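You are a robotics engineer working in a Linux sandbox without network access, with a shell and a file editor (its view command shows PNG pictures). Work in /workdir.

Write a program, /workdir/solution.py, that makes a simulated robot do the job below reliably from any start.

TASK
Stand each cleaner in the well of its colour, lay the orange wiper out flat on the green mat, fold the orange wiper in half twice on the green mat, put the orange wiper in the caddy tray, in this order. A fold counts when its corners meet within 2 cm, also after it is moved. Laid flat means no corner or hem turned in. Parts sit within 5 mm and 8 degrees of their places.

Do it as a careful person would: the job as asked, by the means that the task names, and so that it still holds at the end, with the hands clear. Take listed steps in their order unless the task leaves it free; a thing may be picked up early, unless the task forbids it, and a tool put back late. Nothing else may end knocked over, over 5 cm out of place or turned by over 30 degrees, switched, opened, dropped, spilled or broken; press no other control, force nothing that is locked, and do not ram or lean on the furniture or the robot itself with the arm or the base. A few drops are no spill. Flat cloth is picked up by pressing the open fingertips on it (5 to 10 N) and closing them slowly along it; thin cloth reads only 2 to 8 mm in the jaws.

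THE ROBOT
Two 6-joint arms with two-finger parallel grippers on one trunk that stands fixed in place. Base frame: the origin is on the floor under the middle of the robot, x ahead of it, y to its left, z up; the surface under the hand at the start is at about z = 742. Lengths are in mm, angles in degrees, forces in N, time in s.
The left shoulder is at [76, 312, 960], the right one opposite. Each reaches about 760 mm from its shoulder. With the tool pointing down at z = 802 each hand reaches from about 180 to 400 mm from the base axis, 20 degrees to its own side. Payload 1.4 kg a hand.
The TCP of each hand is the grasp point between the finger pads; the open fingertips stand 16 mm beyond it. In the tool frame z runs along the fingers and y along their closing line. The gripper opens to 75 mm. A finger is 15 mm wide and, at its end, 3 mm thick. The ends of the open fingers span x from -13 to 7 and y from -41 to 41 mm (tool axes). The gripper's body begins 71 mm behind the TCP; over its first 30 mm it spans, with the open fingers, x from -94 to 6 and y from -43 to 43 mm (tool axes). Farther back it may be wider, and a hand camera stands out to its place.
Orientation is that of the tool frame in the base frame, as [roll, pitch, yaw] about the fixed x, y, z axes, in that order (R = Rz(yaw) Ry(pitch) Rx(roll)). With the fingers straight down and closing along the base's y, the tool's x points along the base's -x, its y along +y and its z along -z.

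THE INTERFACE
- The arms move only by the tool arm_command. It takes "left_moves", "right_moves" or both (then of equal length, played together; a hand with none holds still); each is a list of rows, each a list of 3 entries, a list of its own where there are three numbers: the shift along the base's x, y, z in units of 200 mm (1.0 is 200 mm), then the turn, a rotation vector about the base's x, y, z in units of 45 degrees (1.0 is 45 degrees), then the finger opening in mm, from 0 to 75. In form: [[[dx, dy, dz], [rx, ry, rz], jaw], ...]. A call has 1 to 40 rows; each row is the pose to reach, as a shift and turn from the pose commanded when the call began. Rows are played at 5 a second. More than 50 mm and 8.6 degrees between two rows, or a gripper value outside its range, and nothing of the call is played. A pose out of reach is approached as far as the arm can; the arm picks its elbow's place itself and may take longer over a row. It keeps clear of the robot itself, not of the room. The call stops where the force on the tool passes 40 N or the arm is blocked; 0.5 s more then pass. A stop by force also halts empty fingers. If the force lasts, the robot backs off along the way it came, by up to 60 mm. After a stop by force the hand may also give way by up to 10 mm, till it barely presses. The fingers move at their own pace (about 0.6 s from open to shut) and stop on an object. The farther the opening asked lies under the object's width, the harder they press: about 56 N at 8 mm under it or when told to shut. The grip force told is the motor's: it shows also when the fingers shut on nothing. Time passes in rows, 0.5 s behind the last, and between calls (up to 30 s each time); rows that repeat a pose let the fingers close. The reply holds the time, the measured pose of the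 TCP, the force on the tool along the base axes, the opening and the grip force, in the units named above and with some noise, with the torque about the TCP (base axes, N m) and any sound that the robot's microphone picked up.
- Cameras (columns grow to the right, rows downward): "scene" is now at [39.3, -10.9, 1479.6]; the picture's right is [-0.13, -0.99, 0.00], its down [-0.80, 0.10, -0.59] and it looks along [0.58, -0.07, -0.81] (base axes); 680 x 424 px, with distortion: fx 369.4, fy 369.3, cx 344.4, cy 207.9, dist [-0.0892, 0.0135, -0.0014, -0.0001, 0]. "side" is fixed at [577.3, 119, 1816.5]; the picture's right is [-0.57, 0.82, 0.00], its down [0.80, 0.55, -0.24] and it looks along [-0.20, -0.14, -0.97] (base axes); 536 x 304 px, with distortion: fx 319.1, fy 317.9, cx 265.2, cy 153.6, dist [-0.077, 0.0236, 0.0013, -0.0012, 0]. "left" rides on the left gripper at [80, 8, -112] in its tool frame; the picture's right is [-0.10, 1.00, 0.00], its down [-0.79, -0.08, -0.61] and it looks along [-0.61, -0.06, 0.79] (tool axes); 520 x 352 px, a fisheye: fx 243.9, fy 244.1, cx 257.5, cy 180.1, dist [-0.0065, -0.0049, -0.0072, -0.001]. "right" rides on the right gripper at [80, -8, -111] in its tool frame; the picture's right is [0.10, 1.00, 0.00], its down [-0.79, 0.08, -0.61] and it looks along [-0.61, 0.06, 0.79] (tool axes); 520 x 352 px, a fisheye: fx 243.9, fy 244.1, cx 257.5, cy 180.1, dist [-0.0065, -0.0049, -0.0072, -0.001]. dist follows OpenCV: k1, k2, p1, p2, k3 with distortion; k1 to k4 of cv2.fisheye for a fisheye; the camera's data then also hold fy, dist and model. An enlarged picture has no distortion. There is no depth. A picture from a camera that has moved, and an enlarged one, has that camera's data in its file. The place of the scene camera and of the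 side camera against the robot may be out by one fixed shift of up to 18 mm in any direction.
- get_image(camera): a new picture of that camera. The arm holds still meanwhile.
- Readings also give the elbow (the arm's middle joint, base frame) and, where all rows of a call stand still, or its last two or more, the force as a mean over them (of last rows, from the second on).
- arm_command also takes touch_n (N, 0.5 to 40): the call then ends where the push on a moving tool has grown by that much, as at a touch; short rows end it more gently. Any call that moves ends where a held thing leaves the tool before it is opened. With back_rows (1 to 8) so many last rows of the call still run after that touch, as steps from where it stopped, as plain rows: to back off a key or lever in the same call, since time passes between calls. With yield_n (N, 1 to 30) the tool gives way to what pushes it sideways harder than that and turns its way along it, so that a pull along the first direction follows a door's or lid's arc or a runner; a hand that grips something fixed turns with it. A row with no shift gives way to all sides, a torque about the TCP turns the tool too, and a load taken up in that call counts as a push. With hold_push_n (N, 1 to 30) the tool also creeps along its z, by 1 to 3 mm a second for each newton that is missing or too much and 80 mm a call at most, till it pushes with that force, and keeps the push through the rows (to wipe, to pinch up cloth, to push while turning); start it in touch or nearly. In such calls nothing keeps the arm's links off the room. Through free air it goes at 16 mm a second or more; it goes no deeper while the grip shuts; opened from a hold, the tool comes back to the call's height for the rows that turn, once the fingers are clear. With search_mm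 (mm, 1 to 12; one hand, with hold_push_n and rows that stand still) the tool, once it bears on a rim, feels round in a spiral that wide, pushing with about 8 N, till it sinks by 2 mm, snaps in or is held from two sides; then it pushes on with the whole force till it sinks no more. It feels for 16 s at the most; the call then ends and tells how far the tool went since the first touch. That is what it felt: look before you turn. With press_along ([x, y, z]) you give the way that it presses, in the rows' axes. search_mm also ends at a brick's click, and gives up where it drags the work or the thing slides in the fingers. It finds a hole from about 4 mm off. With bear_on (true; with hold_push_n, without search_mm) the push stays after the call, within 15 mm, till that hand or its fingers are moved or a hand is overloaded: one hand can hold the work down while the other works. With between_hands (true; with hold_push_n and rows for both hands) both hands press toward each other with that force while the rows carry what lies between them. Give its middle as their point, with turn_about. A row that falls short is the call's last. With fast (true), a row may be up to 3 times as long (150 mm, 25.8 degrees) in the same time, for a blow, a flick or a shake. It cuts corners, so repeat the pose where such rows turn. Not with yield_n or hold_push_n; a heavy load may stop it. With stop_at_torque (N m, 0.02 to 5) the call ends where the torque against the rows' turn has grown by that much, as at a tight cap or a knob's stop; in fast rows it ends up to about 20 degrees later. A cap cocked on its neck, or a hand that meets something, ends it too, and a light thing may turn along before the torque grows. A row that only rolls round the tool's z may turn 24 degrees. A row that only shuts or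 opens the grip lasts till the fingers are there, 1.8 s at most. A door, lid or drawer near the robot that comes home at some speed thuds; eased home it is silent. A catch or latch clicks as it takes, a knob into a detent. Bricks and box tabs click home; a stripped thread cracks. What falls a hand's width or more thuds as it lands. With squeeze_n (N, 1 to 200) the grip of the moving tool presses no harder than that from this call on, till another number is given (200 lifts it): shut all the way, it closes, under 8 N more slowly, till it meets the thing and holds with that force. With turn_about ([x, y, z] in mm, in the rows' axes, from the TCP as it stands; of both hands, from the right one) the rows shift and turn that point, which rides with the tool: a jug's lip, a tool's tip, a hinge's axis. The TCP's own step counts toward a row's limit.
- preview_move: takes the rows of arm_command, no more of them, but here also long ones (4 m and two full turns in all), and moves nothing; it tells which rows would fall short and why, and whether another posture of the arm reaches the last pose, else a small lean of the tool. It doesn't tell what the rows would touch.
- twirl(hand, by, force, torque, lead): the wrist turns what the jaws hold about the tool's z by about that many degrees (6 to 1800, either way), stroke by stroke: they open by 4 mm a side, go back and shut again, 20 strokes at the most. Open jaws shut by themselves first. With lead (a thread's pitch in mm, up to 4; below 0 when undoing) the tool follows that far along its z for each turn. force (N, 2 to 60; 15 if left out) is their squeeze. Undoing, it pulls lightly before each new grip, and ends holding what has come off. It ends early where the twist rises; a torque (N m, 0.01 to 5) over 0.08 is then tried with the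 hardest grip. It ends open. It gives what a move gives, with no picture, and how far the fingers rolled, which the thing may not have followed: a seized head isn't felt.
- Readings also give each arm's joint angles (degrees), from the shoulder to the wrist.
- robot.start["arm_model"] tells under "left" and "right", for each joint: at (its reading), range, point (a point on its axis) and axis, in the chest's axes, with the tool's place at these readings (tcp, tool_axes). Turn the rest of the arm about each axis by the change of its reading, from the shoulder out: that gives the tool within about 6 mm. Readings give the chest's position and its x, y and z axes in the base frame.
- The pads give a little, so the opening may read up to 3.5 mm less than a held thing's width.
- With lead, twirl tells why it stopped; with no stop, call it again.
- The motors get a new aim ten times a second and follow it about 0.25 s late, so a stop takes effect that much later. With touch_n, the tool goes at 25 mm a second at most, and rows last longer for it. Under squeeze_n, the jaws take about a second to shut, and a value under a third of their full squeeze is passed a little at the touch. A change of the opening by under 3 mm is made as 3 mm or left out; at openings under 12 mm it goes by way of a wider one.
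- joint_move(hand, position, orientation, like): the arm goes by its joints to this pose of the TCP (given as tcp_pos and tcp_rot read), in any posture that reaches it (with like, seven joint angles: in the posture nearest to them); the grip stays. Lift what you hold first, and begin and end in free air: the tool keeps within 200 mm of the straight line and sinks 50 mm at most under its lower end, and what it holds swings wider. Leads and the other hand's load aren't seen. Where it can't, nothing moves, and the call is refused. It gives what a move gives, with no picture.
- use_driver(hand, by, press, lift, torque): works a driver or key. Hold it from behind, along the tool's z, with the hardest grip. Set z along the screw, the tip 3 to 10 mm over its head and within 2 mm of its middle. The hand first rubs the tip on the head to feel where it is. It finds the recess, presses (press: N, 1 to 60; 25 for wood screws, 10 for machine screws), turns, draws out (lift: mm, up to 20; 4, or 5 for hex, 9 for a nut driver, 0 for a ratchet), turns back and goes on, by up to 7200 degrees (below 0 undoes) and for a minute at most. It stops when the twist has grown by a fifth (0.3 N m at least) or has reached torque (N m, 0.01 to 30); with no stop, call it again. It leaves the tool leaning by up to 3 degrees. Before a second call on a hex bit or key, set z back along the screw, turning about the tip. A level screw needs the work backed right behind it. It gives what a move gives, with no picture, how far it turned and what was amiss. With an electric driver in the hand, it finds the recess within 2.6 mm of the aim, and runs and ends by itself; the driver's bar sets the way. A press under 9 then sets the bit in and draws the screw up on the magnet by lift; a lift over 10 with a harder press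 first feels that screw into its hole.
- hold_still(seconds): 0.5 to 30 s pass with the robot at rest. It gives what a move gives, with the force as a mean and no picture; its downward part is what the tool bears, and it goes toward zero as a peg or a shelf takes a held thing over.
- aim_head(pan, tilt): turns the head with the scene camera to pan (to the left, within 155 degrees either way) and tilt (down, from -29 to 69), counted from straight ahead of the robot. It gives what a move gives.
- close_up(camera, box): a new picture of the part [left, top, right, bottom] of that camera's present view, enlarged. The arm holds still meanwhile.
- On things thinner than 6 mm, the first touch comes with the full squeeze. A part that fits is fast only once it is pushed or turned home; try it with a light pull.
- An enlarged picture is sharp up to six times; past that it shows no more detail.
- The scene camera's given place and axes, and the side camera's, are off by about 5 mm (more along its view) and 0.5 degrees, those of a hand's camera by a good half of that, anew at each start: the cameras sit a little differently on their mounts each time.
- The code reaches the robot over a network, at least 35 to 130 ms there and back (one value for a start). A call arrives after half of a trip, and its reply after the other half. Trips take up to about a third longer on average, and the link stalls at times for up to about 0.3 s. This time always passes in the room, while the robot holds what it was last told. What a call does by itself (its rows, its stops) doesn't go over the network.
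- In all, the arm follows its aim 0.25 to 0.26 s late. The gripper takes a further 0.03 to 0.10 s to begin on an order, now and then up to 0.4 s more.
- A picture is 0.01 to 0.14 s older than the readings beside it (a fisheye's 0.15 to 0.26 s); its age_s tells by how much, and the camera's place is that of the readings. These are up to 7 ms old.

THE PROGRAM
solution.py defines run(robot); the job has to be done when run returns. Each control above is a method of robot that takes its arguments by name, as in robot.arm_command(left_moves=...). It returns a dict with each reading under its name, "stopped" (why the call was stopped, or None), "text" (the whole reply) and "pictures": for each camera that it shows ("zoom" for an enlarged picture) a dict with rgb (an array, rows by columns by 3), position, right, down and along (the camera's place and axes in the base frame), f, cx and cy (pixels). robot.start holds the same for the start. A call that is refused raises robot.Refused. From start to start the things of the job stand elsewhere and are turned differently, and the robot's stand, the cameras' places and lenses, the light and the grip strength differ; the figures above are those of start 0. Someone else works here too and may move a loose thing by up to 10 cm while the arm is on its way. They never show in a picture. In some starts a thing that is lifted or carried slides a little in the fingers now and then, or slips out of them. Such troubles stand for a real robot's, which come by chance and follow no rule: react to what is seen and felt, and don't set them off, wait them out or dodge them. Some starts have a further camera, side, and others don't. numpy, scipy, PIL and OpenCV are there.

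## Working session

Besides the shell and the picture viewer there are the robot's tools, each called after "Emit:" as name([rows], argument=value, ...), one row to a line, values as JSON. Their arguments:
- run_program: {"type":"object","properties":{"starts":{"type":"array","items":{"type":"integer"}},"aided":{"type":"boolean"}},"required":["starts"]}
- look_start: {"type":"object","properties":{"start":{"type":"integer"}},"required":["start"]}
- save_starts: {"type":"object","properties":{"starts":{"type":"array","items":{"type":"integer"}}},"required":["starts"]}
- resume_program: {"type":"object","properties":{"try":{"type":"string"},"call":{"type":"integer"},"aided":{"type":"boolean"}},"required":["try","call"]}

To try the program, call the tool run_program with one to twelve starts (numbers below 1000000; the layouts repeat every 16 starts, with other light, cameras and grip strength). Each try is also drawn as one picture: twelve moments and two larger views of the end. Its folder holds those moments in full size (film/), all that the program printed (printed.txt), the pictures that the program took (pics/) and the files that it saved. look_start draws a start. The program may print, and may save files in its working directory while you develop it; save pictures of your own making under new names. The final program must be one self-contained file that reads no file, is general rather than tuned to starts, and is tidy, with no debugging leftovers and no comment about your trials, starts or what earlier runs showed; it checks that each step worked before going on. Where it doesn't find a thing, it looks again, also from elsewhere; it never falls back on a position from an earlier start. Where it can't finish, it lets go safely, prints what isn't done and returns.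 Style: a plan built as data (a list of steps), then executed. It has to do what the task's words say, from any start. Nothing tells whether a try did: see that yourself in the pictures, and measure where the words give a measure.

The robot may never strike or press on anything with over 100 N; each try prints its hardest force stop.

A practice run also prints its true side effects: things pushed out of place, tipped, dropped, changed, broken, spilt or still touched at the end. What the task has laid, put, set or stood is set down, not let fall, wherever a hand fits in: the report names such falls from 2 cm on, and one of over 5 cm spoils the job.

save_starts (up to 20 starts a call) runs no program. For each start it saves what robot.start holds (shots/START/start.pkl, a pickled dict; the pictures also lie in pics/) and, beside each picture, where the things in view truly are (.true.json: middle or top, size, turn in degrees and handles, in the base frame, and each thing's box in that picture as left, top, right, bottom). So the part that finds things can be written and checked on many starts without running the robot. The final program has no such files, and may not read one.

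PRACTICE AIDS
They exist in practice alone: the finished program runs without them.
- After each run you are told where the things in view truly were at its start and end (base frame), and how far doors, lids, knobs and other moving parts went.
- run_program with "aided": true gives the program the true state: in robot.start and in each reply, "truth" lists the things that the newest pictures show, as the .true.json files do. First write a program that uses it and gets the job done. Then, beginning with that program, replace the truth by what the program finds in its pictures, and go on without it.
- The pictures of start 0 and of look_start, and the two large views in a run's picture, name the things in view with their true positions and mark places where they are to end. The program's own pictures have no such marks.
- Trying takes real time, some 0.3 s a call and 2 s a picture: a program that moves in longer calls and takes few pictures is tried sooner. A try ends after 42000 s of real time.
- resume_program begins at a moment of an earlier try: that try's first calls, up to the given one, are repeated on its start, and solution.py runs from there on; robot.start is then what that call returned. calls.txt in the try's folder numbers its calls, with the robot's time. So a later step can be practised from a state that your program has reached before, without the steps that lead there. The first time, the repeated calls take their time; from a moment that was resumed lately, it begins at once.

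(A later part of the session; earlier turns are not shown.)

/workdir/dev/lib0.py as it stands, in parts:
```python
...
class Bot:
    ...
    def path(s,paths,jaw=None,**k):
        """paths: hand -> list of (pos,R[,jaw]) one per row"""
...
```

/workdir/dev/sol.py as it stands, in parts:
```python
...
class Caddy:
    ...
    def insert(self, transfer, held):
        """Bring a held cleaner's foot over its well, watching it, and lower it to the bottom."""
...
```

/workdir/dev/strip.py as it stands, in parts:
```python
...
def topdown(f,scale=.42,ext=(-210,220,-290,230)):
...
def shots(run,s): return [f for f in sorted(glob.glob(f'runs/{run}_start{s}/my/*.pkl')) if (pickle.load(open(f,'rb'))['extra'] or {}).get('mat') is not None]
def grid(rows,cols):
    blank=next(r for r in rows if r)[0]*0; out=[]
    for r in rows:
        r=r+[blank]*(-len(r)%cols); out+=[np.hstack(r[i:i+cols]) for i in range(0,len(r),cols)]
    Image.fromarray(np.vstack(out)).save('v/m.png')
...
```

Emit:
run_program(starts=[0,1,2,3,5,6,8,9,10,11,12,14], aided=true)

```text
start 0: the program ran to its end; ended at 942 s after 479 calls; force stops 0; side effects: none; picture: runs/042_start0/film.png
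truly, at the start (base frame, mm): contact cleaner can middle [615.0, 213.0, 802.0], turned 18.0 degrees; alcohol bottle middle [652.0, 84.0, 790.0], turned 108.0 degrees; swab tube middle [548.0, 140.0, 785.0], turned -62.0 degrees; grease pen middle [538.0, 192.0, 795.0], turned -80.0 degrees; orange wiper middle [439.0, -210.0, 762.0], its own corners [[526.0, -153.0, 743.0], [497.0, -240.0, 743.0], [386.0, -220.0, 743.0], [422.0, -128.0, 752.0]], 26% lying open; green mat top [410.0, -145.0, 742.0], turned 90.0 degrees; caddy tray top [344.0, 180.0, 744.0], turned 90.0 degrees; blue lead middle [344.0, 483.0, 743.0]; black lead middle [344.0, 381.0, 743.0]; brown lead middle [344.0, 585.0, 743.0]; blue plug middle [472.0, 459.0, 746.0], turned -90.0 degrees; blue plug middle [472.0, 507.0, 746.0], turned -90.0 degrees; black plug middle [472.0, 405.0, 746.0], turned -90.0 degrees; brown plug middle [472.0, 561.0, 746.0], turned -90.0 degrees; black plug middle [472.0, 357.0, 746.0], turned -90.0 degrees; brown plug middle [472.0, 609.0, 746.0], turned -90.0 degrees
truly, at the end (base frame, mm): contact cleaner can middle [473.0, 247.0, 807.0], turned -42.0 degrees; alcohol bottle middle [474.0, 195.0, 795.0], turned 58.0 degrees; swab tube middle [473.0, 146.0, 790.0], turned -132.0 degrees; grease pen middle [473.0, 106.0, 800.0], turned -60.0 degrees; orange wiper middle [345.0, 172.0, 749.0], its own corners [[402.0, 94.0, 764.0], [398.0, 104.0, 758.0], [429.0, 113.0, 745.0], [402.0, 113.0, 764.0]], 27% lying open; green mat top [410.0, -145.0, 742.0], turned 90.0 degrees; caddy tray top [344.0, 180.0, 744.0], turned 90.0 degrees; blue lead middle [344.0, 483.0, 743.0]; brown lead middle [344.0, 585.0, 743.0]; black lead middle [344.0, 381.0, 743.0]; blue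 plug middle [472.0, 507.0, 746.0], turned -90.0 degrees; blue plug middle [472.0, 459.0, 746.0], turned -90.0 degrees; blue work t-shirt middle [424.0, -666.0, 786.0], its own corners (two of the hem, then the upper outer ends) [[523.0, -709.0, 742.0], [490.0, -690.0, 741.0], [521.0, -626.0, 770.0], [520.0, -640.0, 744.0]], the middle of its top edge [365.0, -645.0, 819.0], 12% lying open; brown plug middle [472.0, 561.0, 746.0], turned -90.0 degrees; black plug middle [472.0, 405.0, 746.0], turned -90.0 degrees; brown plug middle [472.0, 609.0, 746.0], turned -90.0 degrees

start 1: the program ran to its end; ended at 310 s after 185 calls; force stops 0; side effects: none; picture: runs/042_start1/film.png
truly, at the start (base frame, mm): contact cleaner can middle [619.0, -45.0, 802.0], turned 47.0 degrees; alcohol bottle middle [634.0, 82.0, 790.0], turned 151.0 degrees; swab tube middle [627.0, -135.0, 785.0], turned 178.0 degrees; grease pen middle [486.0, 128.0, 795.0], turned -60.0 degrees; orange wiper middle [339.0, -208.0, 759.0], its own corners [[448.0, -200.0, 746.0], [380.0, -253.0, 743.0], [254.0, -195.0, 745.0], [343.0, -118.0, 757.0]], 27% lying open; green mat top [360.0, -245.0, 742.0], turned 90.0 degrees; caddy tray top [294.0, 80.0, 744.0], turned 90.0 degrees; blue lead middle [294.0, 383.0, 743.0]; brown lead middle [294.0, 485.0, 743.0]; blue plug middle [422.0, 407.0, 746.0], turned -90.0 degrees; brown plug middle [422.0, 461.0, 746.0], turned -90.0 degrees; black lead middle [294.0, 281.0, 743.0]; blue plug middle [422.0, 359.0, 746.0], turned -90.0 degrees; brown plug middle [422.0, 509.0, 746.0], turned -90.0 degrees; black plug middle [422.0, 305.0, 746.0], turned -90.0 degrees; black plug middle [422.0, 257.0, 746.0], turned -90.0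 degrees
truly, at the end (base frame, mm): contact cleaner can middle [427.0, 145.0, 807.0], turned 8.0 degrees; alcohol bottle middle [426.0, 91.0, 795.0], turned 160.0 degrees; swab tube middle [425.0, 44.0, 790.0], turned -113.0 degrees; grease pen middle [425.0, 5.0, 800.0], turned 87.0 degrees; orange wiper middle [339.0, -208.0, 759.0], its own corners [[448.0, -200.0, 746.0], [380.0, -253.0, 743.0], [254.0, -195.0, 745.0], [343.0, -118.0, 757.0]], 27% lying open; green mat top [360.0, -245.0, 742.0], turned 90.0 degrees; caddy tray top [296.0, 80.0, 744.0], turned 89.0 degrees; brown lead middle [294.0, 485.0, 743.0]; blue lead middle [294.0, 383.0, 743.0]; brown plug middle [422.0, 509.0, 746.0], turned -90.0 degrees; brown plug middle [422.0, 461.0, 746.0], turned -90.0 degrees; blue plug middle [422.0, 407.0, 746.0], turned -90.0 degrees; blue plug middle [422.0, 359.0, 746.0], turned -90.0 degrees; black lead middle [294.0, 281.0, 743.0]; black plug middle [422.0, 305.0, 746.0], turned -90.0 degrees; blue work t-shirt middle [374.0, -766.0, 786.0], its own corners (two of the hem, then the upper outer ends) [[472.0, -809.0, 742.0], [440.0, -790.0, 741.0], [470.0, -726.0, 770.0], [470.0, -741.0, 744.0]], the middle of its top edge [315.0, -745.0, 819.0], 12% lying open

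start 2: the program ran to its end; ended at 994 s after 465 calls; force stops 0; side effects: none; picture: runs/042_start2/film.png
truly, at the start (base frame, mm): contact cleaner can middle [621.0, 71.0, 802.0], turned 49.0 degrees; alcohol bottle middle [662.0, -186.0, 790.0], turned -121.0 degrees; swab tube middle [610.0, -21.0, 785.0], turned -82.0 degrees; grease pen middle [540.0, 108.0, 795.0], turned -113.0 degrees; orange wiper middle [430.0, -224.0, 759.0], its own corners [[546.0, -219.0, 745.0], [480.0, -278.0, 743.0], [341.0, -205.0, 744.0], [394.0, -110.0, 752.0]], 30% lying open; green mat top [410.0, -245.0, 742.0], turned 90.0 degrees; caddy tray top [344.0, 80.0, 744.0], turned 90.0 degrees; blue lead middle [344.0, 383.0, 743.0]; brown lead middle [344.0, 485.0, 743.0]; black lead middle [344.0, 281.0, 743.0]; blue plug middle [472.0, 407.0, 746.0], turned -90.0 degrees; brown plug middle [472.0, 461.0, 746.0], turned -90.0 degrees; blue plug middle [472.0, 359.0, 746.0], turned -90.0 degrees; brown plug middle [472.0, 509.0, 746.0], turned -90.0 degrees; black plug middle [472.0, 305.0, 746.0], turned -90.0 degrees; black plug middle [472.0, 257.0, 746.0], turned -90.0 degrees
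truly, at the end (base frame, mm): contact cleaner can middle [476.0, 150.0, 807.0], turned 17.0 degrees; alcohol bottle middle [473.0, 96.0, 795.0], turned -94.0 degrees; swab tube middle [471.0, 49.0, 790.0], turned -35.0 degrees; grease pen middle [469.0, 9.0, 800.0], turned -46.0 degrees; orange wiper middle [356.0, -180.0, 746.0], its own corners [[245.0, -86.0, 770.0], [458.0, -68.0, 743.0], [507.0, -319.0, 743.0], [243.0, -308.0, 772.0]], 81% lying open; green mat top [410.0, -245.0, 742.0], turned 90.0 degrees; caddy tray top [343.0, 87.0, 744.0], turned 88.0 degrees; brown lead middle [344.0, 485.0, 743.0]; blue lead middle [344.0, 383.0, 743.0]; brown plug middle [472.0, 461.0, 746.0], turned -90.0 degrees; brown plug middle [472.0, 509.0, 746.0], turned -90.0 degrees; blue plug middle [472.0, 407.0, 746.0], turned -90.0 degrees; black lead middle [344.0, 281.0, 743.0]; blue plug middle [472.0, 359.0, 746.0], turned -90.0 degrees; black plug middle [472.0, 305.0, 746.0], turned -90.0 degrees; blue work t-shirt middle [424.0, -766.0, 786.0], its own corners (two of the hem, then the upper outer ends) [[522.0, -809.0, 742.0], [490.0, -790.0, 741.0], [520.0, -726.0, 770.0], [520.0, -741.0, 744.0]], the middle of its top edge [365.0, -745.0, 819.0], 12% lying open

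start 3: the program ran to its end; ended at 1027 s after 498 calls; force stops 0; side effects: none; picture: runs/042_start3/film.png
truly, at the start (base frame, mm): contact cleaner can middle [503.0, 42.0, 802.0], turned 78.0 degrees; alcohol bottle middle [603.0, 73.0, 790.0], turned 135.0 degrees; swab tube middle [517.0, 159.0, 785.0], turned -176.0 degrees; grease pen middle [502.0, 112.0, 795.0], turned -76.0 degrees; orange wiper middle [415.0, -214.0, 759.0], its own corners [[509.0, -150.0, 743.0], [477.0, -241.0, 743.0], [357.0, -245.0, 743.0], [383.0, -133.0, 766.0]], 29% lying open; green mat top [360.0, -195.0, 742.0], turned 90.0 degrees; caddy tray top [294.0, 130.0, 744.0], turned 90.0 degrees; blue lead middle [294.0, 433.0, 743.0]; brown lead middle [294.0, 535.0, 743.0]; black lead middle [294.0, 331.0, 743.0]; blue plug middle [422.0, 457.0, 746.0], turned -90.0 degrees; blue plug middle [422.0, 409.0, 746.0], turned -90.0 degrees; brown plug middle [422.0, 511.0, 746.0], turned -90.0 degrees; black plug middle [422.0, 355.0, 746.0], turned -90.0 degrees; brown plug middle [422.0, 559.0, 746.0], turned -90.0 degrees; black plug middle [422.0, 307.0, 746.0], turned -90.0 degrees
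truly, at the end (base frame, mm): contact cleaner can middle [426.0, 200.0, 807.0], turned 14.0 degrees; alcohol bottle middle [423.0, 146.0, 795.0], turned 71.0 degrees; swab tube middle [419.0, 99.0, 790.0], turned -99.0 degrees; grease pen middle [417.0, 59.0, 800.0], turned -170.0 degrees; orange wiper middle [385.0, -133.0, 758.0], its own corners [[298.0, -147.0, 744.0], [466.0, -167.0, 746.0], [496.0, -184.0, 744.0], [280.0, -86.0, 753.0]], 25% lying open; green mat top [360.0, -195.0, 742.0], turned 90.0 degrees; caddy tray top [293.0, 141.0, 744.0], turned 86.0 degrees; brown lead middle [294.0, 535.0, 743.0]; blue lead middle [294.0, 433.0, 743.0]; brown plug middle [422.0, 511.0, 746.0], turned -90.0 degrees; blue plug middle [422.0, 457.0, 746.0], turned -90.0 degrees; brown plug middle [422.0, 559.0, 746.0], turned -90.0 degrees; blue plug middle [422.0, 409.0, 746.0], turned -90.0 degrees; black lead middle [294.0, 331.0, 743.0]; black plug middle [422.0, 355.0, 746.0], turned -90.0 degrees; blue work t-shirt middle [374.0, -716.0, 786.0], its own corners (two of the hem, then the upper outer ends) [[472.0, -759.0, 742.0], [440.0, -740.0, 741.0], [470.0, -676.0, 770.0], [470.0, -691.0, 744.0]], the middle of its top edge [315.0, -695.0, 819.0], 12% lying open

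start 5: the program ran to its end; ended at 871 s after 439 calls; force stops 0; side effects: none; picture: runs/042_start5/film.png
truly, at the start (base frame, mm): contact cleaner can middle [640.0, 18.0, 802.0], turned 154.0 degrees; alcohol bottle middle [683.0, 240.0, 790.0], turned -113.0 degrees; swab tube middle [545.0, 165.0, 785.0], turned 22.0 degrees; grease pen middle [657.0, 171.0, 795.0], turned -68.0 degrees; orange wiper middle [361.0, -152.0, 758.0], its own corners [[442.0, -71.0, 743.0], [426.0, -159.0, 743.0], [303.0, -197.0, 743.0], [318.0, -79.0, 757.0]], 27% lying open; green mat top [410.0, -145.0, 742.0], turned 90.0 degrees; caddy tray top [344.0, 180.0, 744.0], turned 90.0 degrees; blue lead middle [344.0, 483.0, 743.0]; black lead middle [344.0, 381.0, 743.0]; brown lead middle [344.0, 585.0, 743.0]; blue plug middle [472.0, 459.0, 746.0], turned -90.0 degrees; blue plug middle [472.0, 507.0, 746.0], turned -90.0 degrees; black plug middle [472.0, 405.0, 746.0], turned -90.0 degrees; brown plug middle [472.0, 561.0, 746.0], turned -90.0 degrees; black plug middle [472.0, 357.0, 746.0], turned -90.0 degrees; brown plug middle [472.0, 609.0, 746.0], turned -90.0 degrees
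truly, at the end (base frame, mm): contact cleaner can middle [474.0, 247.0, 807.0], turned 99.0 degrees; alcohol bottle middle [474.0, 192.0, 795.0], turned 178.0 degrees; swab tube middle [474.0, 147.0, 790.0], turned -7.0 degrees; grease pen middle [475.0, 105.0, 800.0], turned -88.0 degrees; orange wiper middle [343.0, 162.0, 750.0], its own corners [[389.0, 93.0, 772.0], [399.0, 89.0, 754.0], [422.0, 109.0, 745.0], [408.0, 104.0, 758.0]], 27% lying open; green mat top [410.0, -145.0, 742.0], turned 90.0 degrees; caddy tray top [345.0, 179.0, 744.0], turned 90.0 degrees; blue lead middle [344.0, 483.0, 743.0]; brown lead middle [344.0, 585.0, 743.0]; black lead middle [344.0, 381.0, 743.0]; blue plug middle [472.0, 507.0, 746.0], turned -90.0 degrees; blue plug middle [472.0, 459.0, 746.0], turned -90.0 degrees; blue work t-shirt middle [424.0, -666.0, 786.0], its own corners (two of the hem, then the upper outer ends) [[523.0, -709.0, 742.0], [490.0, -690.0, 741.0], [521.0, -626.0, 770.0], [520.0, -640.0, 744.0]], the middle of its top edge [365.0, -645.0, 819.0], 12% lying open; brown plug middle [472.0, 561.0, 746.0], turned -90.0 degrees; black plug middle [472.0, 405.0, 746.0], turned -90.0 degrees; brown plug middle [472.0, 609.0, 746.0], turned -90.0 degrees

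start 6: the program ran to its end; ended at 1056 s after 531 calls; force stops 0; side effects: none; picture: runs/042_start6/film.png
truly, at the start (base frame, mm): contact cleaner can middle [587.0, 210.0, 802.0], turned 2.0 degrees; alcohol bottle middle [613.0, 108.0, 790.0], turned 24.0 degrees; swab tube middle [500.0, 161.0, 785.0], turned -124.0 degrees; grease pen middle [533.0, 257.0, 795.0], turned -84.0 degrees; orange wiper middle [363.0, -131.0, 758.0], its own corners [[467.0, -79.0, 747.0], [429.0, -154.0, 743.0], [305.0, -154.0, 743.0], [248.0, -85.0, 743.0]], 30% lying open; green mat top [360.0, -145.0, 742.0], turned 90.0 degrees; caddy tray top [294.0, 180.0, 744.0], turned 90.0 degrees; blue lead middle [294.0, 483.0, 743.0]; black lead middle [294.0, 381.0, 743.0]; brown lead middle [294.0, 585.0, 743.0]; blue plug middle [422.0, 459.0, 746.0], turned -90.0 degrees; blue plug middle [422.0, 507.0, 746.0], turned -90.0 degrees; black plug middle [422.0, 405.0, 746.0], turned -90.0 degrees; brown plug middle [422.0, 561.0, 746.0], turned -90.0 degrees; black plug middle [422.0, 357.0, 746.0], turned -90.0 degrees; brown plug middle [422.0, 609.0, 746.0], turned -90.0 degrees
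truly, at the end (base frame, mm): contact cleaner can middle [423.0, 247.0, 807.0], turned -68.0 degrees; alcohol bottle middle [423.0, 192.0, 795.0], turned -45.0 degrees; swab tube middle [423.0, 146.0, 790.0], turned -15.0 degrees; grease pen middle [423.0, 106.0, 800.0], turned -74.0 degrees; orange wiper middle [386.0, -127.0, 762.0], its own corners [[463.0, -211.0, 753.0], [274.0, -124.0, 752.0], [268.0, -135.0, 743.0], [481.0, -178.0, 759.0]], 23% lying open; green mat top [360.0, -145.0, 742.0], turned 90.0 degrees; caddy tray top [294.0, 180.0, 744.0], turned 90.0 degrees; blue lead middle [294.0, 483.0, 743.0]; brown lead middle [294.0, 585.0, 743.0]; black lead middle [294.0, 381.0, 743.0]; blue plug middle [422.0, 507.0, 746.0], turned -90.0 degrees; blue plug middle [422.0, 459.0, 746.0], turned -90.0 degrees; brown plug middle [422.0, 561.0, 746.0], turned -90.0 degrees; blue work t-shirt middle [374.0, -666.0, 786.0], its own corners (two of the hem, then the upper outer ends) [[472.0, -709.0, 742.0], [440.0, -690.0, 741.0], [470.0, -626.0, 770.0], [470.0, -641.0, 744.0]], the middle of its top edge [315.0, -645.0, 819.0], 12% lying open; black plug middle [422.0, 405.0, 746.0], turned -90.0 degrees; brown plug middle [422.0, 609.0, 746.0], turned -90.0 degrees

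start 8: the program ran to its end; ended at 922 s after 464 calls; force stops 0; side effects: none; picture: runs/042_start8/film.png
truly, at the start (base frame, mm): contact cleaner can middle [688.0, 130.0, 802.0], turned 134.0 degrees; alcohol bottle middle [607.0, 212.0, 790.0], turned -26.0 degrees; swab tube middle [502.0, 162.0, 785.0], turned -116.0 degrees; grease pen middle [617.0, 310.0, 795.0], turned -88.0 degrees; orange wiper middle [334.0, -63.0, 764.0], its own corners [[382.0, 26.0, 750.0], [389.0, -71.0, 743.0], [308.0, -124.0, 743.0], [319.0, 15.0, 789.0]], 21% lying open; green mat top [360.0, -95.0, 742.0], turned 90.0 degrees; caddy tray top [294.0, 230.0, 744.0], turned 90.0 degrees; cleaning caddy middle [325.0, 230.0, 759.0], turned -90.0 degrees; black plug middle [422.0, 407.0, 746.0], turned -90.0 degrees; black lead middle [294.0, 431.0, 743.0]; black plug middle [422.0, 455.0, 746.0], turned -90.0 degrees; blue plug middle [422.0, 509.0, 746.0], turned -90.0 degrees; blue lead middle [294.0, 533.0, 743.0]; blue plug middle [422.0, 557.0, 746.0], turned -90.0 degrees; brown plug middle [422.0, 611.0, 746.0], turned -90.0 degrees; brown lead middle [294.0, 635.0, 743.0]
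truly, at the end (base frame, mm): contact cleaner can middle [423.0, 299.0, 807.0], turned 81.0 degrees; alcohol bottle middle [423.0, 244.0, 795.0], turned -106.0 degrees; swab tube middle [423.0, 198.0, 790.0], turned -96.0 degrees; grease pen middle [424.0, 157.0, 800.0], turned -107.0 degrees; orange wiper middle [278.0, 220.0, 752.0], its own corners [[355.0, 164.0, 763.0], [288.0, 170.0, 762.0], [307.0, 129.0, 776.0], [310.0, 127.0, 763.0]], 25% lying open; green mat top [360.0, -95.0, 742.0], turned 90.0 degrees; caddy tray top [294.0, 230.0, 744.0], turned 90.0 degrees; blue work t-shirt middle [374.0, -616.0, 786.0], its own corners (two of the hem, then the upper outer ends) [[472.0, -659.0, 742.0], [440.0, -640.0, 741.0], [471.0, -576.0, 770.0], [470.0, -590.0, 744.0]], the middle of its top edge [315.0, -595.0, 819.0], 12% lying open; blue lead middle [294.0, 533.0, 743.0]; black lead middle [294.0, 431.0, 743.0]; blue plug middle [422.0, 509.0, 746.0], turned -90.0 degrees; black plug middle [422.0, 455.0, 746.0], turned -90.0 degrees; blue plug middle [422.0, 557.0, 746.0], turned -90.0 degrees; black plug middle [422.0, 407.0, 746.0], turned -90.0 degrees; brown lead middle [294.0, 635.0, 743.0]; brown plug middle [422.0, 611.0, 746.0], turned -90.0 degrees

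start 9: the program ran to its end; ended at 971 s after 476 calls; force stops 0; side effects: none; picture: runs/042_start9/film.png
truly, at the start (base frame, mm): contact cleaner can middle [624.0, 85.0, 802.0], turned 12.0 degrees; alcohol bottle middle [555.0, 56.0, 790.0], turned 8.0 degrees; swab tube middle [574.0, 169.0, 785.0], turned -34.0 degrees; grease pen middle [667.0, 160.0, 795.0], turned -120.0 degrees; orange wiper middle [423.0, -177.0, 762.0], its own corners [[484.0, -103.0, 751.0], [480.0, -197.0, 743.0], [365.0, -209.0, 743.0], [421.0, -99.0, 752.0]], 22% lying open; green mat top [410.0, -195.0, 742.0], turned 90.0 degrees; caddy tray top [344.0, 130.0, 744.0], turned 90.0 degrees; blue lead middle [344.0, 433.0, 743.0]; brown lead middle [344.0, 535.0, 743.0]; black lead middle [344.0, 331.0, 743.0]; blue plug middle [472.0, 457.0, 746.0], turned -90.0 degrees; blue plug middle [472.0, 409.0, 746.0], turned -90.0 degrees; brown plug middle [472.0, 511.0, 746.0], turned -90.0 degrees; black plug middle [472.0, 355.0, 746.0], turned -90.0 degrees; brown plug middle [472.0, 559.0, 746.0], turned -90.0 degrees; black plug middle [472.0, 307.0, 746.0], turned -90.0 degrees
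truly, at the end (base frame, mm): contact cleaner can middle [474.0, 196.0, 807.0], turned -42.0 degrees; alcohol bottle middle [475.0, 143.0, 795.0], turned -100.0 degrees; swab tube middle [474.0, 95.0, 790.0], turned -95.0 degrees; grease pen middle [474.0, 56.0, 800.0], turned -121.0 degrees; orange wiper middle [380.0, -168.0, 744.0], its own corners [[239.0, -21.0, 750.0], [226.0, -299.0, 744.0], [517.0, -323.0, 748.0], [532.0, -28.0, 743.0]], 96% lying open; green mat top [410.0, -195.0, 742.0], turned 90.0 degrees; caddy tray top [345.0, 129.0, 744.0], turned 90.0 degrees; brown lead middle [344.0, 535.0, 743.0]; blue lead middle [344.0, 433.0, 743.0]; brown plug middle [472.0, 511.0, 746.0], turned -90.0 degrees; blue plug middle [472.0, 457.0, 746.0], turned -90.0 degrees; brown plug middle [472.0, 559.0, 746.0], turned -90.0 degrees; black lead middle [344.0, 331.0, 743.0]; blue plug middle [472.0, 409.0, 746.0], turned -90.0 degrees; black plug middle [472.0, 355.0, 746.0], turned -90.0 degrees; blue work t-shirt middle [424.0, -716.0, 786.0], its own corners (two of the hem, then the upper outer ends) [[522.0, -759.0, 742.0], [490.0, -740.0, 741.0], [520.0, -676.0, 770.0], [520.0, -691.0, 744.0]], the middle of its top edge [365.0, -695.0, 819.0], 12% lying open

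start 10: the program ran to its end; ended at 980 s after 490 calls; force stops 0; side effects: none; picture: runs/042_start10/film.png
truly, at the start (base frame, mm): contact cleaner can middle [686.0, -32.0, 802.0], turned 31.0 degrees; alcohol bottle middle [717.0, 133.0, 790.0], turned -144.0 degrees; swab tube middle [542.0, 122.0, 785.0], turned -55.0 degrees; grease pen middle [527.0, 226.0, 795.0], turned -98.0 degrees; orange wiper middle [358.0, -252.0, 759.0], its own corners [[478.0, -240.0, 743.0], [410.0, -305.0, 743.0], [278.0, -251.0, 743.0], [297.0, -155.0, 743.0]], 29% lying open; green mat top [360.0, -195.0, 742.0], turned 90.0 degrees; caddy tray top [294.0, 130.0, 744.0], turned 90.0 degrees; blue lead middle [294.0, 433.0, 743.0]; brown lead middle [294.0, 535.0, 743.0]; black lead middle [294.0, 331.0, 743.0]; blue plug middle [422.0, 457.0, 746.0], turned -90.0 degrees; blue plug middle [422.0, 409.0, 746.0], turned -90.0 degrees; brown plug middle [422.0, 511.0, 746.0], turned -90.0 degrees; black plug middle [422.0, 355.0, 746.0], turned -90.0 degrees; brown plug middle [422.0, 559.0, 746.0], turned -90.0 degrees; black plug middle [422.0, 307.0, 746.0], turned -90.0 degrees
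truly, at the end (base frame, mm): contact cleaner can middle [424.0, 197.0, 807.0], turned -18.0 degrees; alcohol bottle middle [424.0, 143.0, 795.0], turned 146.0 degrees; swab tube middle [423.0, 98.0, 790.0], turned -125.0 degrees; grease pen middle [424.0, 57.0, 800.0], turned -117.0 degrees; orange wiper middle [407.0, -142.0, 757.0], its own corners [[502.0, -218.0, 743.0], [301.0, -145.0, 755.0], [274.0, -139.0, 745.0], [490.0, -203.0, 748.0]], 26% lying open; green mat top [360.0, -195.0, 742.0], turned 90.0 degrees; caddy tray top [294.0, 130.0, 744.0], turned 90.0 degrees; brown lead middle [294.0, 535.0, 743.0]; blue lead middle [294.0, 433.0, 743.0]; brown plug middle [422.0, 511.0, 746.0], turned -90.0 degrees; blue plug middle [422.0, 457.0, 746.0], turned -90.0 degrees; brown plug middle [422.0, 559.0, 746.0], turned -90.0 degrees; blue plug middle [422.0, 409.0, 746.0], turned -90.0 degrees; black lead middle [294.0, 331.0, 743.0]; black plug middle [422.0, 355.0, 746.0], turned -90.0 degrees; blue work t-shirt middle [374.0, -716.0, 786.0], its own corners (two of the hem, then the upper outer ends) [[472.0, -759.0, 742.0], [440.0, -740.0, 741.0], [470.0, -676.0, 770.0], [470.0, -691.0, 744.0]], the middle of its top edge [315.0, -695.0, 819.0], 12% lying open

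start 11: the program ran to its end; ended at 947 s after 471 calls; force stops 0; side effects: none; picture: runs/042_start11/film.png
truly, at the start (base frame, mm): contact cleaner can middle [611.0, 264.0, 802.0], turned -97.0 degrees; alcohol bottle middle [505.0, 226.0, 790.0], turned -3.0 degrees; swab tube middle [613.0, 140.0, 785.0], turned 56.0 degrees; grease pen middle [596.0, 347.0, 795.0], turned -112.0 degrees; orange wiper middle [417.0, -51.0, 760.0], its own corners [[508.0, -3.0, 756.0], [471.0, -87.0, 743.0], [354.0, -55.0, 743.0], [382.0, 34.0, 744.0]], 23% lying open; green mat top [360.0, -45.0, 742.0], turned 90.0 degrees; caddy tray top [294.0, 280.0, 744.0], turned 90.0 degrees; black lead middle [294.0, 481.0, 743.0]; blue lead middle [294.0, 583.0, 743.0]; brown lead middle [294.0, 685.0, 743.0]; black plug middle [422.0, 505.0, 746.0], turned -90.0 degrees; blue plug middle [422.0, 559.0, 746.0], turned -90.0 degrees; black plug middle [422.0, 457.0, 746.0], turned -90.0 degrees; blue plug middle [422.0, 607.0, 746.0], turned -90.0 degrees; brown plug middle [422.0, 661.0, 746.0], turned -90.0 degrees; cleaning caddy middle [325.0, 280.0, 759.0], turned -90.0 degrees
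truly, at the end (base frame, mm): contact cleaner can middle [423.0, 348.0, 807.0], turned -88.0 degrees; alcohol bottle middle [604.0, 216.0, 759.0], turned 76.0 degrees; swab tube middle [422.0, 247.0, 790.0], turned -24.0 degrees; grease pen middle [423.0, 207.0, 800.0], turned -123.0 degrees; orange wiper middle [375.0, -52.0, 745.0], its own corners [[514.0, -120.0, 746.0], [247.0, -134.0, 770.0], [235.0, 92.0, 743.0], [514.0, 59.0, 767.0]], 84% lying open; green mat top [360.0, -45.0, 742.0], turned 90.0 degrees; caddy tray top [294.0, 280.0, 744.0], turned 90.0 degrees; blue work t-shirt middle [374.0, -566.0, 786.0], its own corners (two of the hem, then the upper outer ends) [[472.0, -609.0, 742.0], [440.0, -590.0, 741.0], [470.0, -526.0, 770.0], [470.0, -541.0, 744.0]], the middle of its top edge [315.0, -545.0, 819.0], 12% lying open; black lead middle [294.0, 481.0, 743.0]; blue lead middle [294.0, 583.0, 743.0]; black plug middle [422.0, 505.0, 746.0], turned -90.0 degrees; black plug middle [422.0, 457.0, 746.0], turned -90.0 degrees; blue plug middle [422.0, 559.0, 746.0], turned -90.0 degrees; blue plug middle [422.0, 607.0, 746.0], turned -90.0 degrees; brown lead middle [294.0, 685.0, 743.0]; brown plug middle [422.0, 661.0, 746.0], turned -90.0 degrees

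start 12: the program ran to its end; ended at 986 s after 486 calls; force stops 0; side effects: none; picture: runs/042_start12/film.png
truly, at the start (base frame, mm): contact cleaner can middle [498.0, 244.0, 802.0], turned 94.0 degrees; alcohol bottle middle [670.0, 160.0, 790.0], turned -174.0 degrees; swab tube middle [612.0, 35.0, 785.0], turned -156.0 degrees; grease pen middle [600.0, 335.0, 795.0], turned -63.0 degrees; orange wiper middle [363.0, -74.0, 764.0], its own corners [[449.0, -60.0, 753.0], [394.0, -117.0, 743.0], [321.0, -111.0, 773.0], [349.0, 18.0, 743.0]], 22% lying open; green mat top [360.0, -45.0, 742.0], turned 90.0 degrees; caddy tray top [294.0, 280.0, 744.0], turned 90.0 degrees; cleaning caddy middle [325.0, 280.0, 759.0], turned -90.0 degrees; black lead middle [294.0, 481.0, 743.0]; black plug middle [422.0, 457.0, 746.0], turned -90.0 degrees; black plug middle [422.0, 505.0, 746.0], turned -90.0 degrees; blue plug middle [422.0, 559.0, 746.0], turned -90.0 degrees; blue lead middle [294.0, 583.0, 743.0]; blue plug middle [422.0, 607.0, 746.0], turned -90.0 degrees
truly, at the end (base frame, mm): contact cleaner can middle [423.0, 349.0, 807.0], turned 153.0 degrees; alcohol bottle middle [423.0, 295.0, 795.0], turned 107.0 degrees; swab tube middle [424.0, 247.0, 790.0], turned 154.0 degrees; grease pen middle [424.0, 208.0, 800.0], turned -73.0 degrees; orange wiper middle [337.0, -239.0, 751.0], its own corners [[343.0, -174.0, 749.0], [352.0, -389.0, 742.0], [359.0, -385.0, 750.0], [368.0, -148.0, 743.0]], 34% lying open; green mat top [360.0, -45.0, 742.0], turned 90.0 degrees; caddy tray top [294.0, 280.0, 744.0], turned 90.0 degrees; blue work t-shirt middle [374.0, -566.0, 786.0], its own corners (two of the hem, then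 the upper outer ends) [[472.0, -609.0, 742.0], [440.0, -590.0, 741.0], [470.0, -526.0, 770.0], [470.0, -541.0, 744.0]], the middle of its top edge [315.0, -545.0, 819.0], 12% lying open; black lead middle [294.0, 481.0, 743.0]; blue lead middle [294.0, 583.0, 743.0]; black plug middle [422.0, 505.0, 746.0], turned -90.0 degrees; black plug middle [422.0, 457.0, 746.0], turned -90.0 degrees; blue plug middle [422.0, 559.0, 746.0], turned -90.0 degrees; blue plug middle [422.0, 607.0, 746.0], turned -90.0 degrees; brown lead middle [294.0, 685.0, 743.0]; brown plug middle [422.0, 661.0, 746.0], turned -90.0 degrees

start 14: the program ran to its end; ended at 977 s after 500 calls; force stops 0; side effects: none; picture: runs/042_start14/film.png
truly, at the start (base frame, mm): contact cleaner can middle [682.0, 131.0, 802.0], turned 47.0 degrees; alcohol bottle middle [740.0, 215.0, 790.0], turned 22.0 degrees; swab tube middle [551.0, 196.0, 785.0], turned 41.0 degrees; grease pen middle [540.0, 322.0, 795.0], turned -89.0 degrees; orange wiper middle [376.0, -100.0, 767.0], its own corners [[460.0, -80.0, 743.0], [405.0, -141.0, 743.0], [326.0, -117.0, 778.0], [401.0, -23.0, 752.0]], 18% lying open; green mat top [410.0, -95.0, 742.0], turned 90.0 degrees; caddy tray top [344.0, 230.0, 744.0], turned 90.0 degrees; cleaning caddy middle [375.0, 230.0, 759.0], turned -90.0 degrees; black lead middle [344.0, 431.0, 743.0]; black plug middle [472.0, 407.0, 746.0], turned -90.0 degrees; black plug middle [472.0, 455.0, 746.0], turned -90.0 degrees; blue plug middle [472.0, 509.0, 746.0], turned -90.0 degrees; blue lead middle [344.0, 533.0, 743.0]; blue plug middle [472.0, 557.0, 746.0], turned -90.0 degrees
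truly, at the end (base frame, mm): contact cleaner can middle [473.0, 297.0, 807.0], turned -1.0 degrees; alcohol bottle middle [474.0, 243.0, 795.0], turned -35.0 degrees; swab tube middle [473.0, 198.0, 790.0], turned 0.0 degrees; grease pen middle [473.0, 156.0, 800.0], turned -109.0 degrees; orange wiper middle [399.0, 14.0, 749.0], its own corners [[227.0, -63.0, 757.0], [483.0, -121.0, 756.0], [577.0, 99.0, 741.0], [413.0, 47.0, 766.0]], 65% lying open; green mat top [410.0, -95.0, 742.0], turned 90.0 degrees; caddy tray top [344.0, 230.0, 744.0], turned 90.0 degrees; blue lead middle [344.0, 533.0, 743.0]; black lead middle [344.0, 431.0, 743.0]; blue work t-shirt middle [424.0, -616.0, 786.0], its own corners (two of the hem, then the upper outer ends) [[522.0, -659.0, 742.0], [490.0, -640.0, 741.0], [520.0, -576.0, 770.0], [520.0, -591.0, 744.0]], the middle of its top edge [365.0, -595.0, 819.0], 12% lying open; brown lead middle [344.0, 635.0, 743.0]; blue plug middle [472.0, 509.0, 746.0], turned -90.0 degrees; black plug middle [472.0, 455.0, 746.0], turned -90.0 degrees; blue plug middle [472.0, 557.0, 746.0], turned -90.0 degrees; black plug middle [472.0, 407.0, 746.0], turned -90.0 degrees; brown plug middle [472.0, 611.0, 746.0], turned -90.0 degrees
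```

```bash
cd /workdir; for d in runs/042_*; do echo "== $d"; grep -h "TROUBLE\|CRASH\|FLAT\|SEATED" $d/dev.log | cut -c1-110; grep -h " == " $d/dev.log | sed -E 's/.*== ([a-z]+) .*open (.*)/\1\2/' | sed 's/lay/L/;s/drag/D/;s/trouble/T/' | tr '\n' ' '; echo; done; cat dev/strip.py
```

```text
== runs/042_start0
[163 t260] SEATED ['green', 'red', 'yellow', 'blue'] row [ 65.8 326.3 778. ] -0.7
[225 t419] TROUBLE the fingers have missed the wiper
[297 t591] TROUBLE the fingers have missed the wiper
[315 t624] TROUBLE the fingers have missed the wiper
[368 t741] TROUBLE the fingers have missed the wiper
[394 t799] FLAT
look0.26 D0.27 look0.27 L0.45 look0.45 L0.85 look0.85 T0.85 look0.85 L0.75 look0.75 L0.75 look0.75 L0.8 look0.8 T0.8 look0.8 T0.74 look0.74 D0.45 look0.45 L0.7 look0.7 T0.69 look0.69 L0.99 look0.99 half0.51 look0.51 quarter0.27 look0.27 
== runs/042_start1
[142 t244] TROUBLE a move ended early: stopped in row 10 (left hand): the held thing left the tool; the comman
[179 t308] TROUBLE the caddy is not to be seen
[185 t310] TROUBLE the caddy is not to be seen

== runs/042_start10
[163 t262] SEATED ['red', 'green', 'blue', 'yellow'] row [ 59.7 327.2 778. ] 0.3
[207 t365] TROUBLE the fingers have missed the wiper
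[250 t472] FLAT
[301 t555] TROUBLE the fingers do not get hold of both layers
[410 t838] TROUBLE the fingers have missed the wiper
[433 t894] NEARLY FLAT
[484 t966] TROUBLE the fingers do not get hold of both layers
look0.29 D0.41 look0.41 L0.88 look0.88 T0.88 look0.88 L0.95 look0.95 L0.98 look0.98 half0.52 look0.52 T0.28 L0.46 look0.46 L0.59 look0.59 L0.55 look0.55 L0.95 look0.95 L0.99 look0.99 T0.94 look0.94 L0.97 look0.97 half0.52 look0.52 
== runs/042_start11
[111 t180] TROUBLE a move ended early: stopped in row 7 (left hand): the held thing left the tool; the command
[150 t222] SEATED ['green', 'red', 'yellow'] row [ 64.  327.4 778. ] 0.3
[210 t377] TROUBLE the fingers have missed the wiper
[223 t403] TROUBLE the fingers have missed the wiper
[290 t557] TROUBLE the fingers have missed the wiper
[338 t666] TROUBLE the fingers have missed the wiper
[363 t719] FLAT
[414 t790] TROUBLE the fingers do not get hold of both layers
look0.23 D0.35 look0.35 L0.6 look0.6 L0.81 look0.81 T0.81 look0.81 T0.81 look0.81 D0.44 look0.44 L0.52 look0.52 L0.75 look0.75 T0.75 look0.75 L0.82 look0.82 L0.97 look0.97 T0.96 look0.96 L0.98 look0.98 half0.51 look0.51 T0.28 D0.35 look0.35 L0.54 look0.54 L0.84 
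== runs/042_start12
[166 t277] SEATED ['yellow', 'green', 'red', 'blue'] row [ 62.5 327.3 778. ] -0.6
[222 t430] TROUBLE the fingers have missed the wiper
[265 t533] FLAT
[320 t611] TROUBLE the fingers do not get hold of both layers
[398 t822] FLAT
[450 t904] TROUBLE the fingers do not get hold of both layers
[459 t924] TROUBLE a move ended early: the right hand fell short
[467 t942] TROUBLE a move ended early: the right hand fell short
look0.22 D0.31 look0.31 L0.46 look0.46 L0.92 look0.92 T0.93 look0.93 L0.93 look0.93 L0.99 look0.99 half0.51 look0.51 T0.28 L0.47 look0.47 L0.5 look0.5 L0.96 look0.96 L0.99 look0.99 half0.51 look0.51 T0.28 T0.28 look0.28 T0.28 look0.28 D0.34 
== runs/042_start14
[157 t252] SEATED ['green', 'red', 'blue', 'yellow'] row [ 64.3 326.8 778. ] -0.7
[220 t407] TROUBLE the fingers have missed the wiper
[246 t466] NEARLY FLAT
[305 t557] TROUBLE the fingers do not get hold of both layers
[320 t593] TROUBLE the fingers have missed the wiper
[386 t758] FLAT
[455 t860] TROUBLE the fingers do not get hold of both layers
look0.18 D0.32 look0.32 L0.58 look0.58 L0.97 look0.97 T0.95 look0.95 L0.95 look0.95 half0.52 look0.52 T0.28 T0.23 look0.23 L0.91 look0.91 L0.98 look0.98 L0.97 look0.97 half0.5 look0.5 T0.3 L0.49 look0.49 L0.65 
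== runs/042_start2
[171 t275] SEATED ['yellow', 'green', 'red', 'blue'] row [ 62.1 326.8 778. ] -0.0
[227 t414] TROUBLE the fingers have missed the wiper
[261 t489] TROUBLE the fingers have missed the wiper
[420 t877] TROUBLE the fingers have missed the wiper
look0.3 D0.38 look0.38 D0.39 look0.39 L0.45 look0.45 T0.48 look0.48 L0.94 look0.94 T0.9 look0.9 L0.82 look0.82 L0.67 look0.67 D0.31 look0.31 L0.46 look0.46 L0.47 look0.47 L0.47 look0.47 L0.94 look0.94 L0.76 look0.76 T0.75 look0.75 L0.36 look0.36 L0.81 
== runs/042_start3
[159 t267] SEATED ['yellow', 'green', 'red', 'blue'] row [ 61.3 327.4 778. ] -0.6
[181 t323] TROUBLE the fingers have missed the wiper
[232 t456] TROUBLE the fingers have missed the wiper
[275 t560] FLAT
[327 t645] TROUBLE the fingers do not get hold of both layers
[360 t738] TROUBLE the fingers have missed the wiper
[412 t861] TROUBLE the fingers have missed the wiper
[438 t917] FLAT
[492 t1002] TROUBLE the fingers do not get hold of both layers
look0.29 D0.3 look0.3 T0.33 look0.33 L0.55 look0.55 L0.79 look0.79 T0.75 look0.75 L0.98 look0.98 L0.97 look0.97 half0.49 look0.49 T0.25 L0.69 look0.69 T0.68 look0.68 L0.79 look0.79 L0.96 look0.96 T0.95 look0.95 L0.98 look0.98 half0.52 look0.52 
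== runs/042_start5
[151 t243] SEATED ['red', 'blue', 'yellow', 'green'] row [ 66.2 325.9 778. ] -0.7
[212 t402] TROUBLE the fingers have missed the wiper
[219 t414] FLAT
[358 t736] FLAT
look0.27 D0.38 look0.38 L0.42 look0.42 L0.98 look0.98 T0.99 look0.99 half0.51 look0.51 quarter0.27 look0.27 L0.22 look0.22 D0.26 look0.26 L0.58 look0.58 L0.97 look0.97 L1.0 look1.0 half0.51 look0.51 quarter0.27 look0.27 
== runs/042_start6
[162 t261] SEATED ['blue', 'red', 'green', 'yellow'] row [ 62.7 326.3 778. ] -0.8
[201 t355] TROUBLE the fingers have missed the wiper
[217 t384] TROUBLE the fingers have missed the wiper
[330 t651] TROUBLE the fingers have missed the wiper
[363 t725] TROUBLE the fingers have missed the wiper
[398 t798] TROUBLE the fingers have missed the wiper
[438 t875] TROUBLE the fingers have missed the wiper
[465 t934] FLAT
[525 t1043] TROUBLE the fingers do not get hold of both layers
look0.3 D0.43 look0.43 L0.89 look0.89 T0.9 look0.9 T0.89 look0.89 D0.37 look0.37 L0.34 look0.34 D0.33 look0.33 D0.35 look0.35 L0.51 look0.51 L0.9 look0.9 T0.89 look0.89 L0.96 look0.96 T0.93 look0.93 L0.92 look0.92 T0.89 look0.89 L0.91 look0.91 T0.92 look0.92 L0.98 look0.98 half0.49 look0.49 
== runs/042_start8
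[141 t230] TROUBLE a move ended early: stopped in row 5 (left hand): the held thing left the tool; the command
[178 t282] SEATED ['green', 'yellow', 'blue', 'red'] row [ 60.7 327.3 778. ] -0.7
[272 t543] TROUBLE the fingers have missed the wiper
[311 t619] TROUBLE the fingers have missed the wiper
[372 t762] FLAT
look0.21 D0.4 look0.4 L0.39 look0.39 L0.29 look0.29 L0.5 look0.5 L0.86 look0.86 T0.85 look0.85 L0.86 look0.86 T0.84 look0.84 L0.89 look0.89 L0.97 look0.97 L0.98 look0.98 half0.51 look0.51 quarter0.26 look0.26 
== runs/042_start9
[162 t255] SEATED ['yellow', 'blue', 'green', 'red'] row [ 62.9 326.3 778. ] 0.1
[223 t413] TROUBLE the fingers have missed the wiper
[270 t515] FLAT
look0.22 D0.37 look0.37 L0.4 look0.4 L0.87 look0.87 T0.86 look0.86 L0.96 look0.96 L0.98 look0.98 half0.51 look0.51 quarter0.29 look0.29 L0.45 look0.45 L0.83 look0.83 D0.4 look0.4 L0.63 look0.63 L0.82 look0.82 L0.9 look0.9 L0.96 
"""top-down strips of the outline pictures: strip.py run cols scale starts...  (one row a start)"""
import sys,glob,pickle; sys.path.insert(0,'/workdir/dev')
from sol import *
from PIL import Image
def loadshot(f):
    d=pickle.load(open(f,'rb')); p=Picture.__new__(Picture); p.__dict__.update(d['pic']); p.rgb=cv2.imdecode(d['png'],1); return p,d
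def topdown(f,scale=.42,ext=(-210,220,-290,230)):
    p,d=loadshot(f); mat=d['extra']['mat']
    xs=np.arange(ext[1],ext[0],-1/scale); ys=np.arange(ext[3],ext[2],-1/scale); G=np.stack(np.meshgrid(xs,ys,indexing='ij'),-1)+mat
    px=p.pixels(at_height(G,745.)).astype('f4'); im=cv2.remap(cv2.GaussianBlur(p.rgb,(0,0),.4/scale*.6),px[...,0],px[...,1],cv2.INTER_LINEAR)
    to=lambda q:(int(round((ext[3]-(q[1]-mat[1]))*scale)),int(round((ext[1]-(q[0]-mat[0]))*scale)))
    t=d['truth'].get('orange wiper')
    if t and 'green mat' in d['truth']:
        off=mat-d['truth']['green mat']['top'][:2]
        for i,c in enumerate(t['own_corners']): cv2.circle(im,to(vec(c[:2])+off),2,[(255,0,0),(0,0,255),(120,0,0),(0,200,255)][i],-1)
    for q in d['extra'].get('spots',[]): cv2.drawMarker(im,to(q),(0,0,0),cv2.MARKER_TILTED_CROSS,6,1)
    cv2.putText(im,f.split('/')[1].split('start')[1]+' '+f.split('/')[-1][4:-4]+(' %d%%'%(t['lies_open']*(100 if t['lies_open']<=1.01 else 1)) if t else ''),(2,11),0,.38,(0,0,0),1)
    return im,to,d
def shots(run,s): return [f for f in sorted(glob.glob(f'runs/{run}_start{s}/my/*.pkl')) if (pickle.load(open(f,'rb'))['extra'] or {}).get('mat') is not None]
def grid(rows,cols):
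    blank=next(r for r in rows if r)[0]*0; out=[]
    for r in rows:
        r=r+[blank]*(-len(r)%cols); out+=[np.hstack(r[i:i+cols]) for i in range(0,len(r),cols)]
    Image.fromarray(np.vstack(out)).save('v/m.png')
if __name__=='__main__':
    run=sys.argv[1]; a,b=map(int,sys.argv[2].split(':')); scale=float(sys.argv[3])
    starts=sys.argv[4:] or sorted((x.split('start')[1] for x in glob.glob(f'runs/{run}_start*')),key=int)
    rows=[[topdown(f,scale)[0] for f in shots(run,s)[a:b or None]] for s in starts]
    grid(rows,max(map(len,rows)))
```

```bash
cd /workdir && cat > dev/st2.py <<'E'
import sys; sys.path.insert(0,'/workdir/dev')
from strip import *
# st2.py run a:b scale tagregex [starts]
import re
run=sys.argv[1]; a,b=map(int,sys.argv[2].split(':')); scale=float(sys.argv[3])
starts=sys.argv[5:] or sorted((x.split('start')[1] for x in glob.glob(f'runs/{run}_start*')),key=int)
rows=[[topdown(f,scale,(-215,215,-240,230))[0] for f in [f for f in shots(run,s) if re.search(sys.argv[4],f[-16:])][a:b or None]] for s in starts]
grid([r for r in rows if r],max(map(len,rows)))
E
python dev/st2.py 042 1:14 0.31 look; grep -h " shut right tip" runs/042_*/dev.log | grep "lean 3[4-8]" | sed -E 's/.*tip (\[[^]]*\]).* w (.*)/\2;/' | tr '\n' ' '
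```

```text
0.0 43.5; 4.3 10.5; 1.3 49.8; 1.3 46.9; 0.5 38.2; 1.8 50.4; 1.6 50.1; 1.3 50.1; 0.0 38.5; 0.0 34.9; 0.0 38.8; 2.8 52.9; 2.5 52.7; 2.8 53.2; 1.8 53.0; 1.5 52.7; 1.0 53.1; 0.0 33.8; 0.0 38.4; 0.0 37.8; 0.0 38.9; 0.0 38.6; 0.0 38.8; 2.3 60.1; 2.5 59.8; 2.5 59.7; 1.7 47.9; 6.7 8.1; 0.0 55.6; 0.0 54.0; 0.0 49.9; 2.9 54.7; 2.9 54.4; 0.0 36.7; 0.0 38.8; 0.0 40.4; 8.7 32.1; 7.6 48.4; 2.2 54.4; 2.6 53.7; 3.3 53.6; 
```

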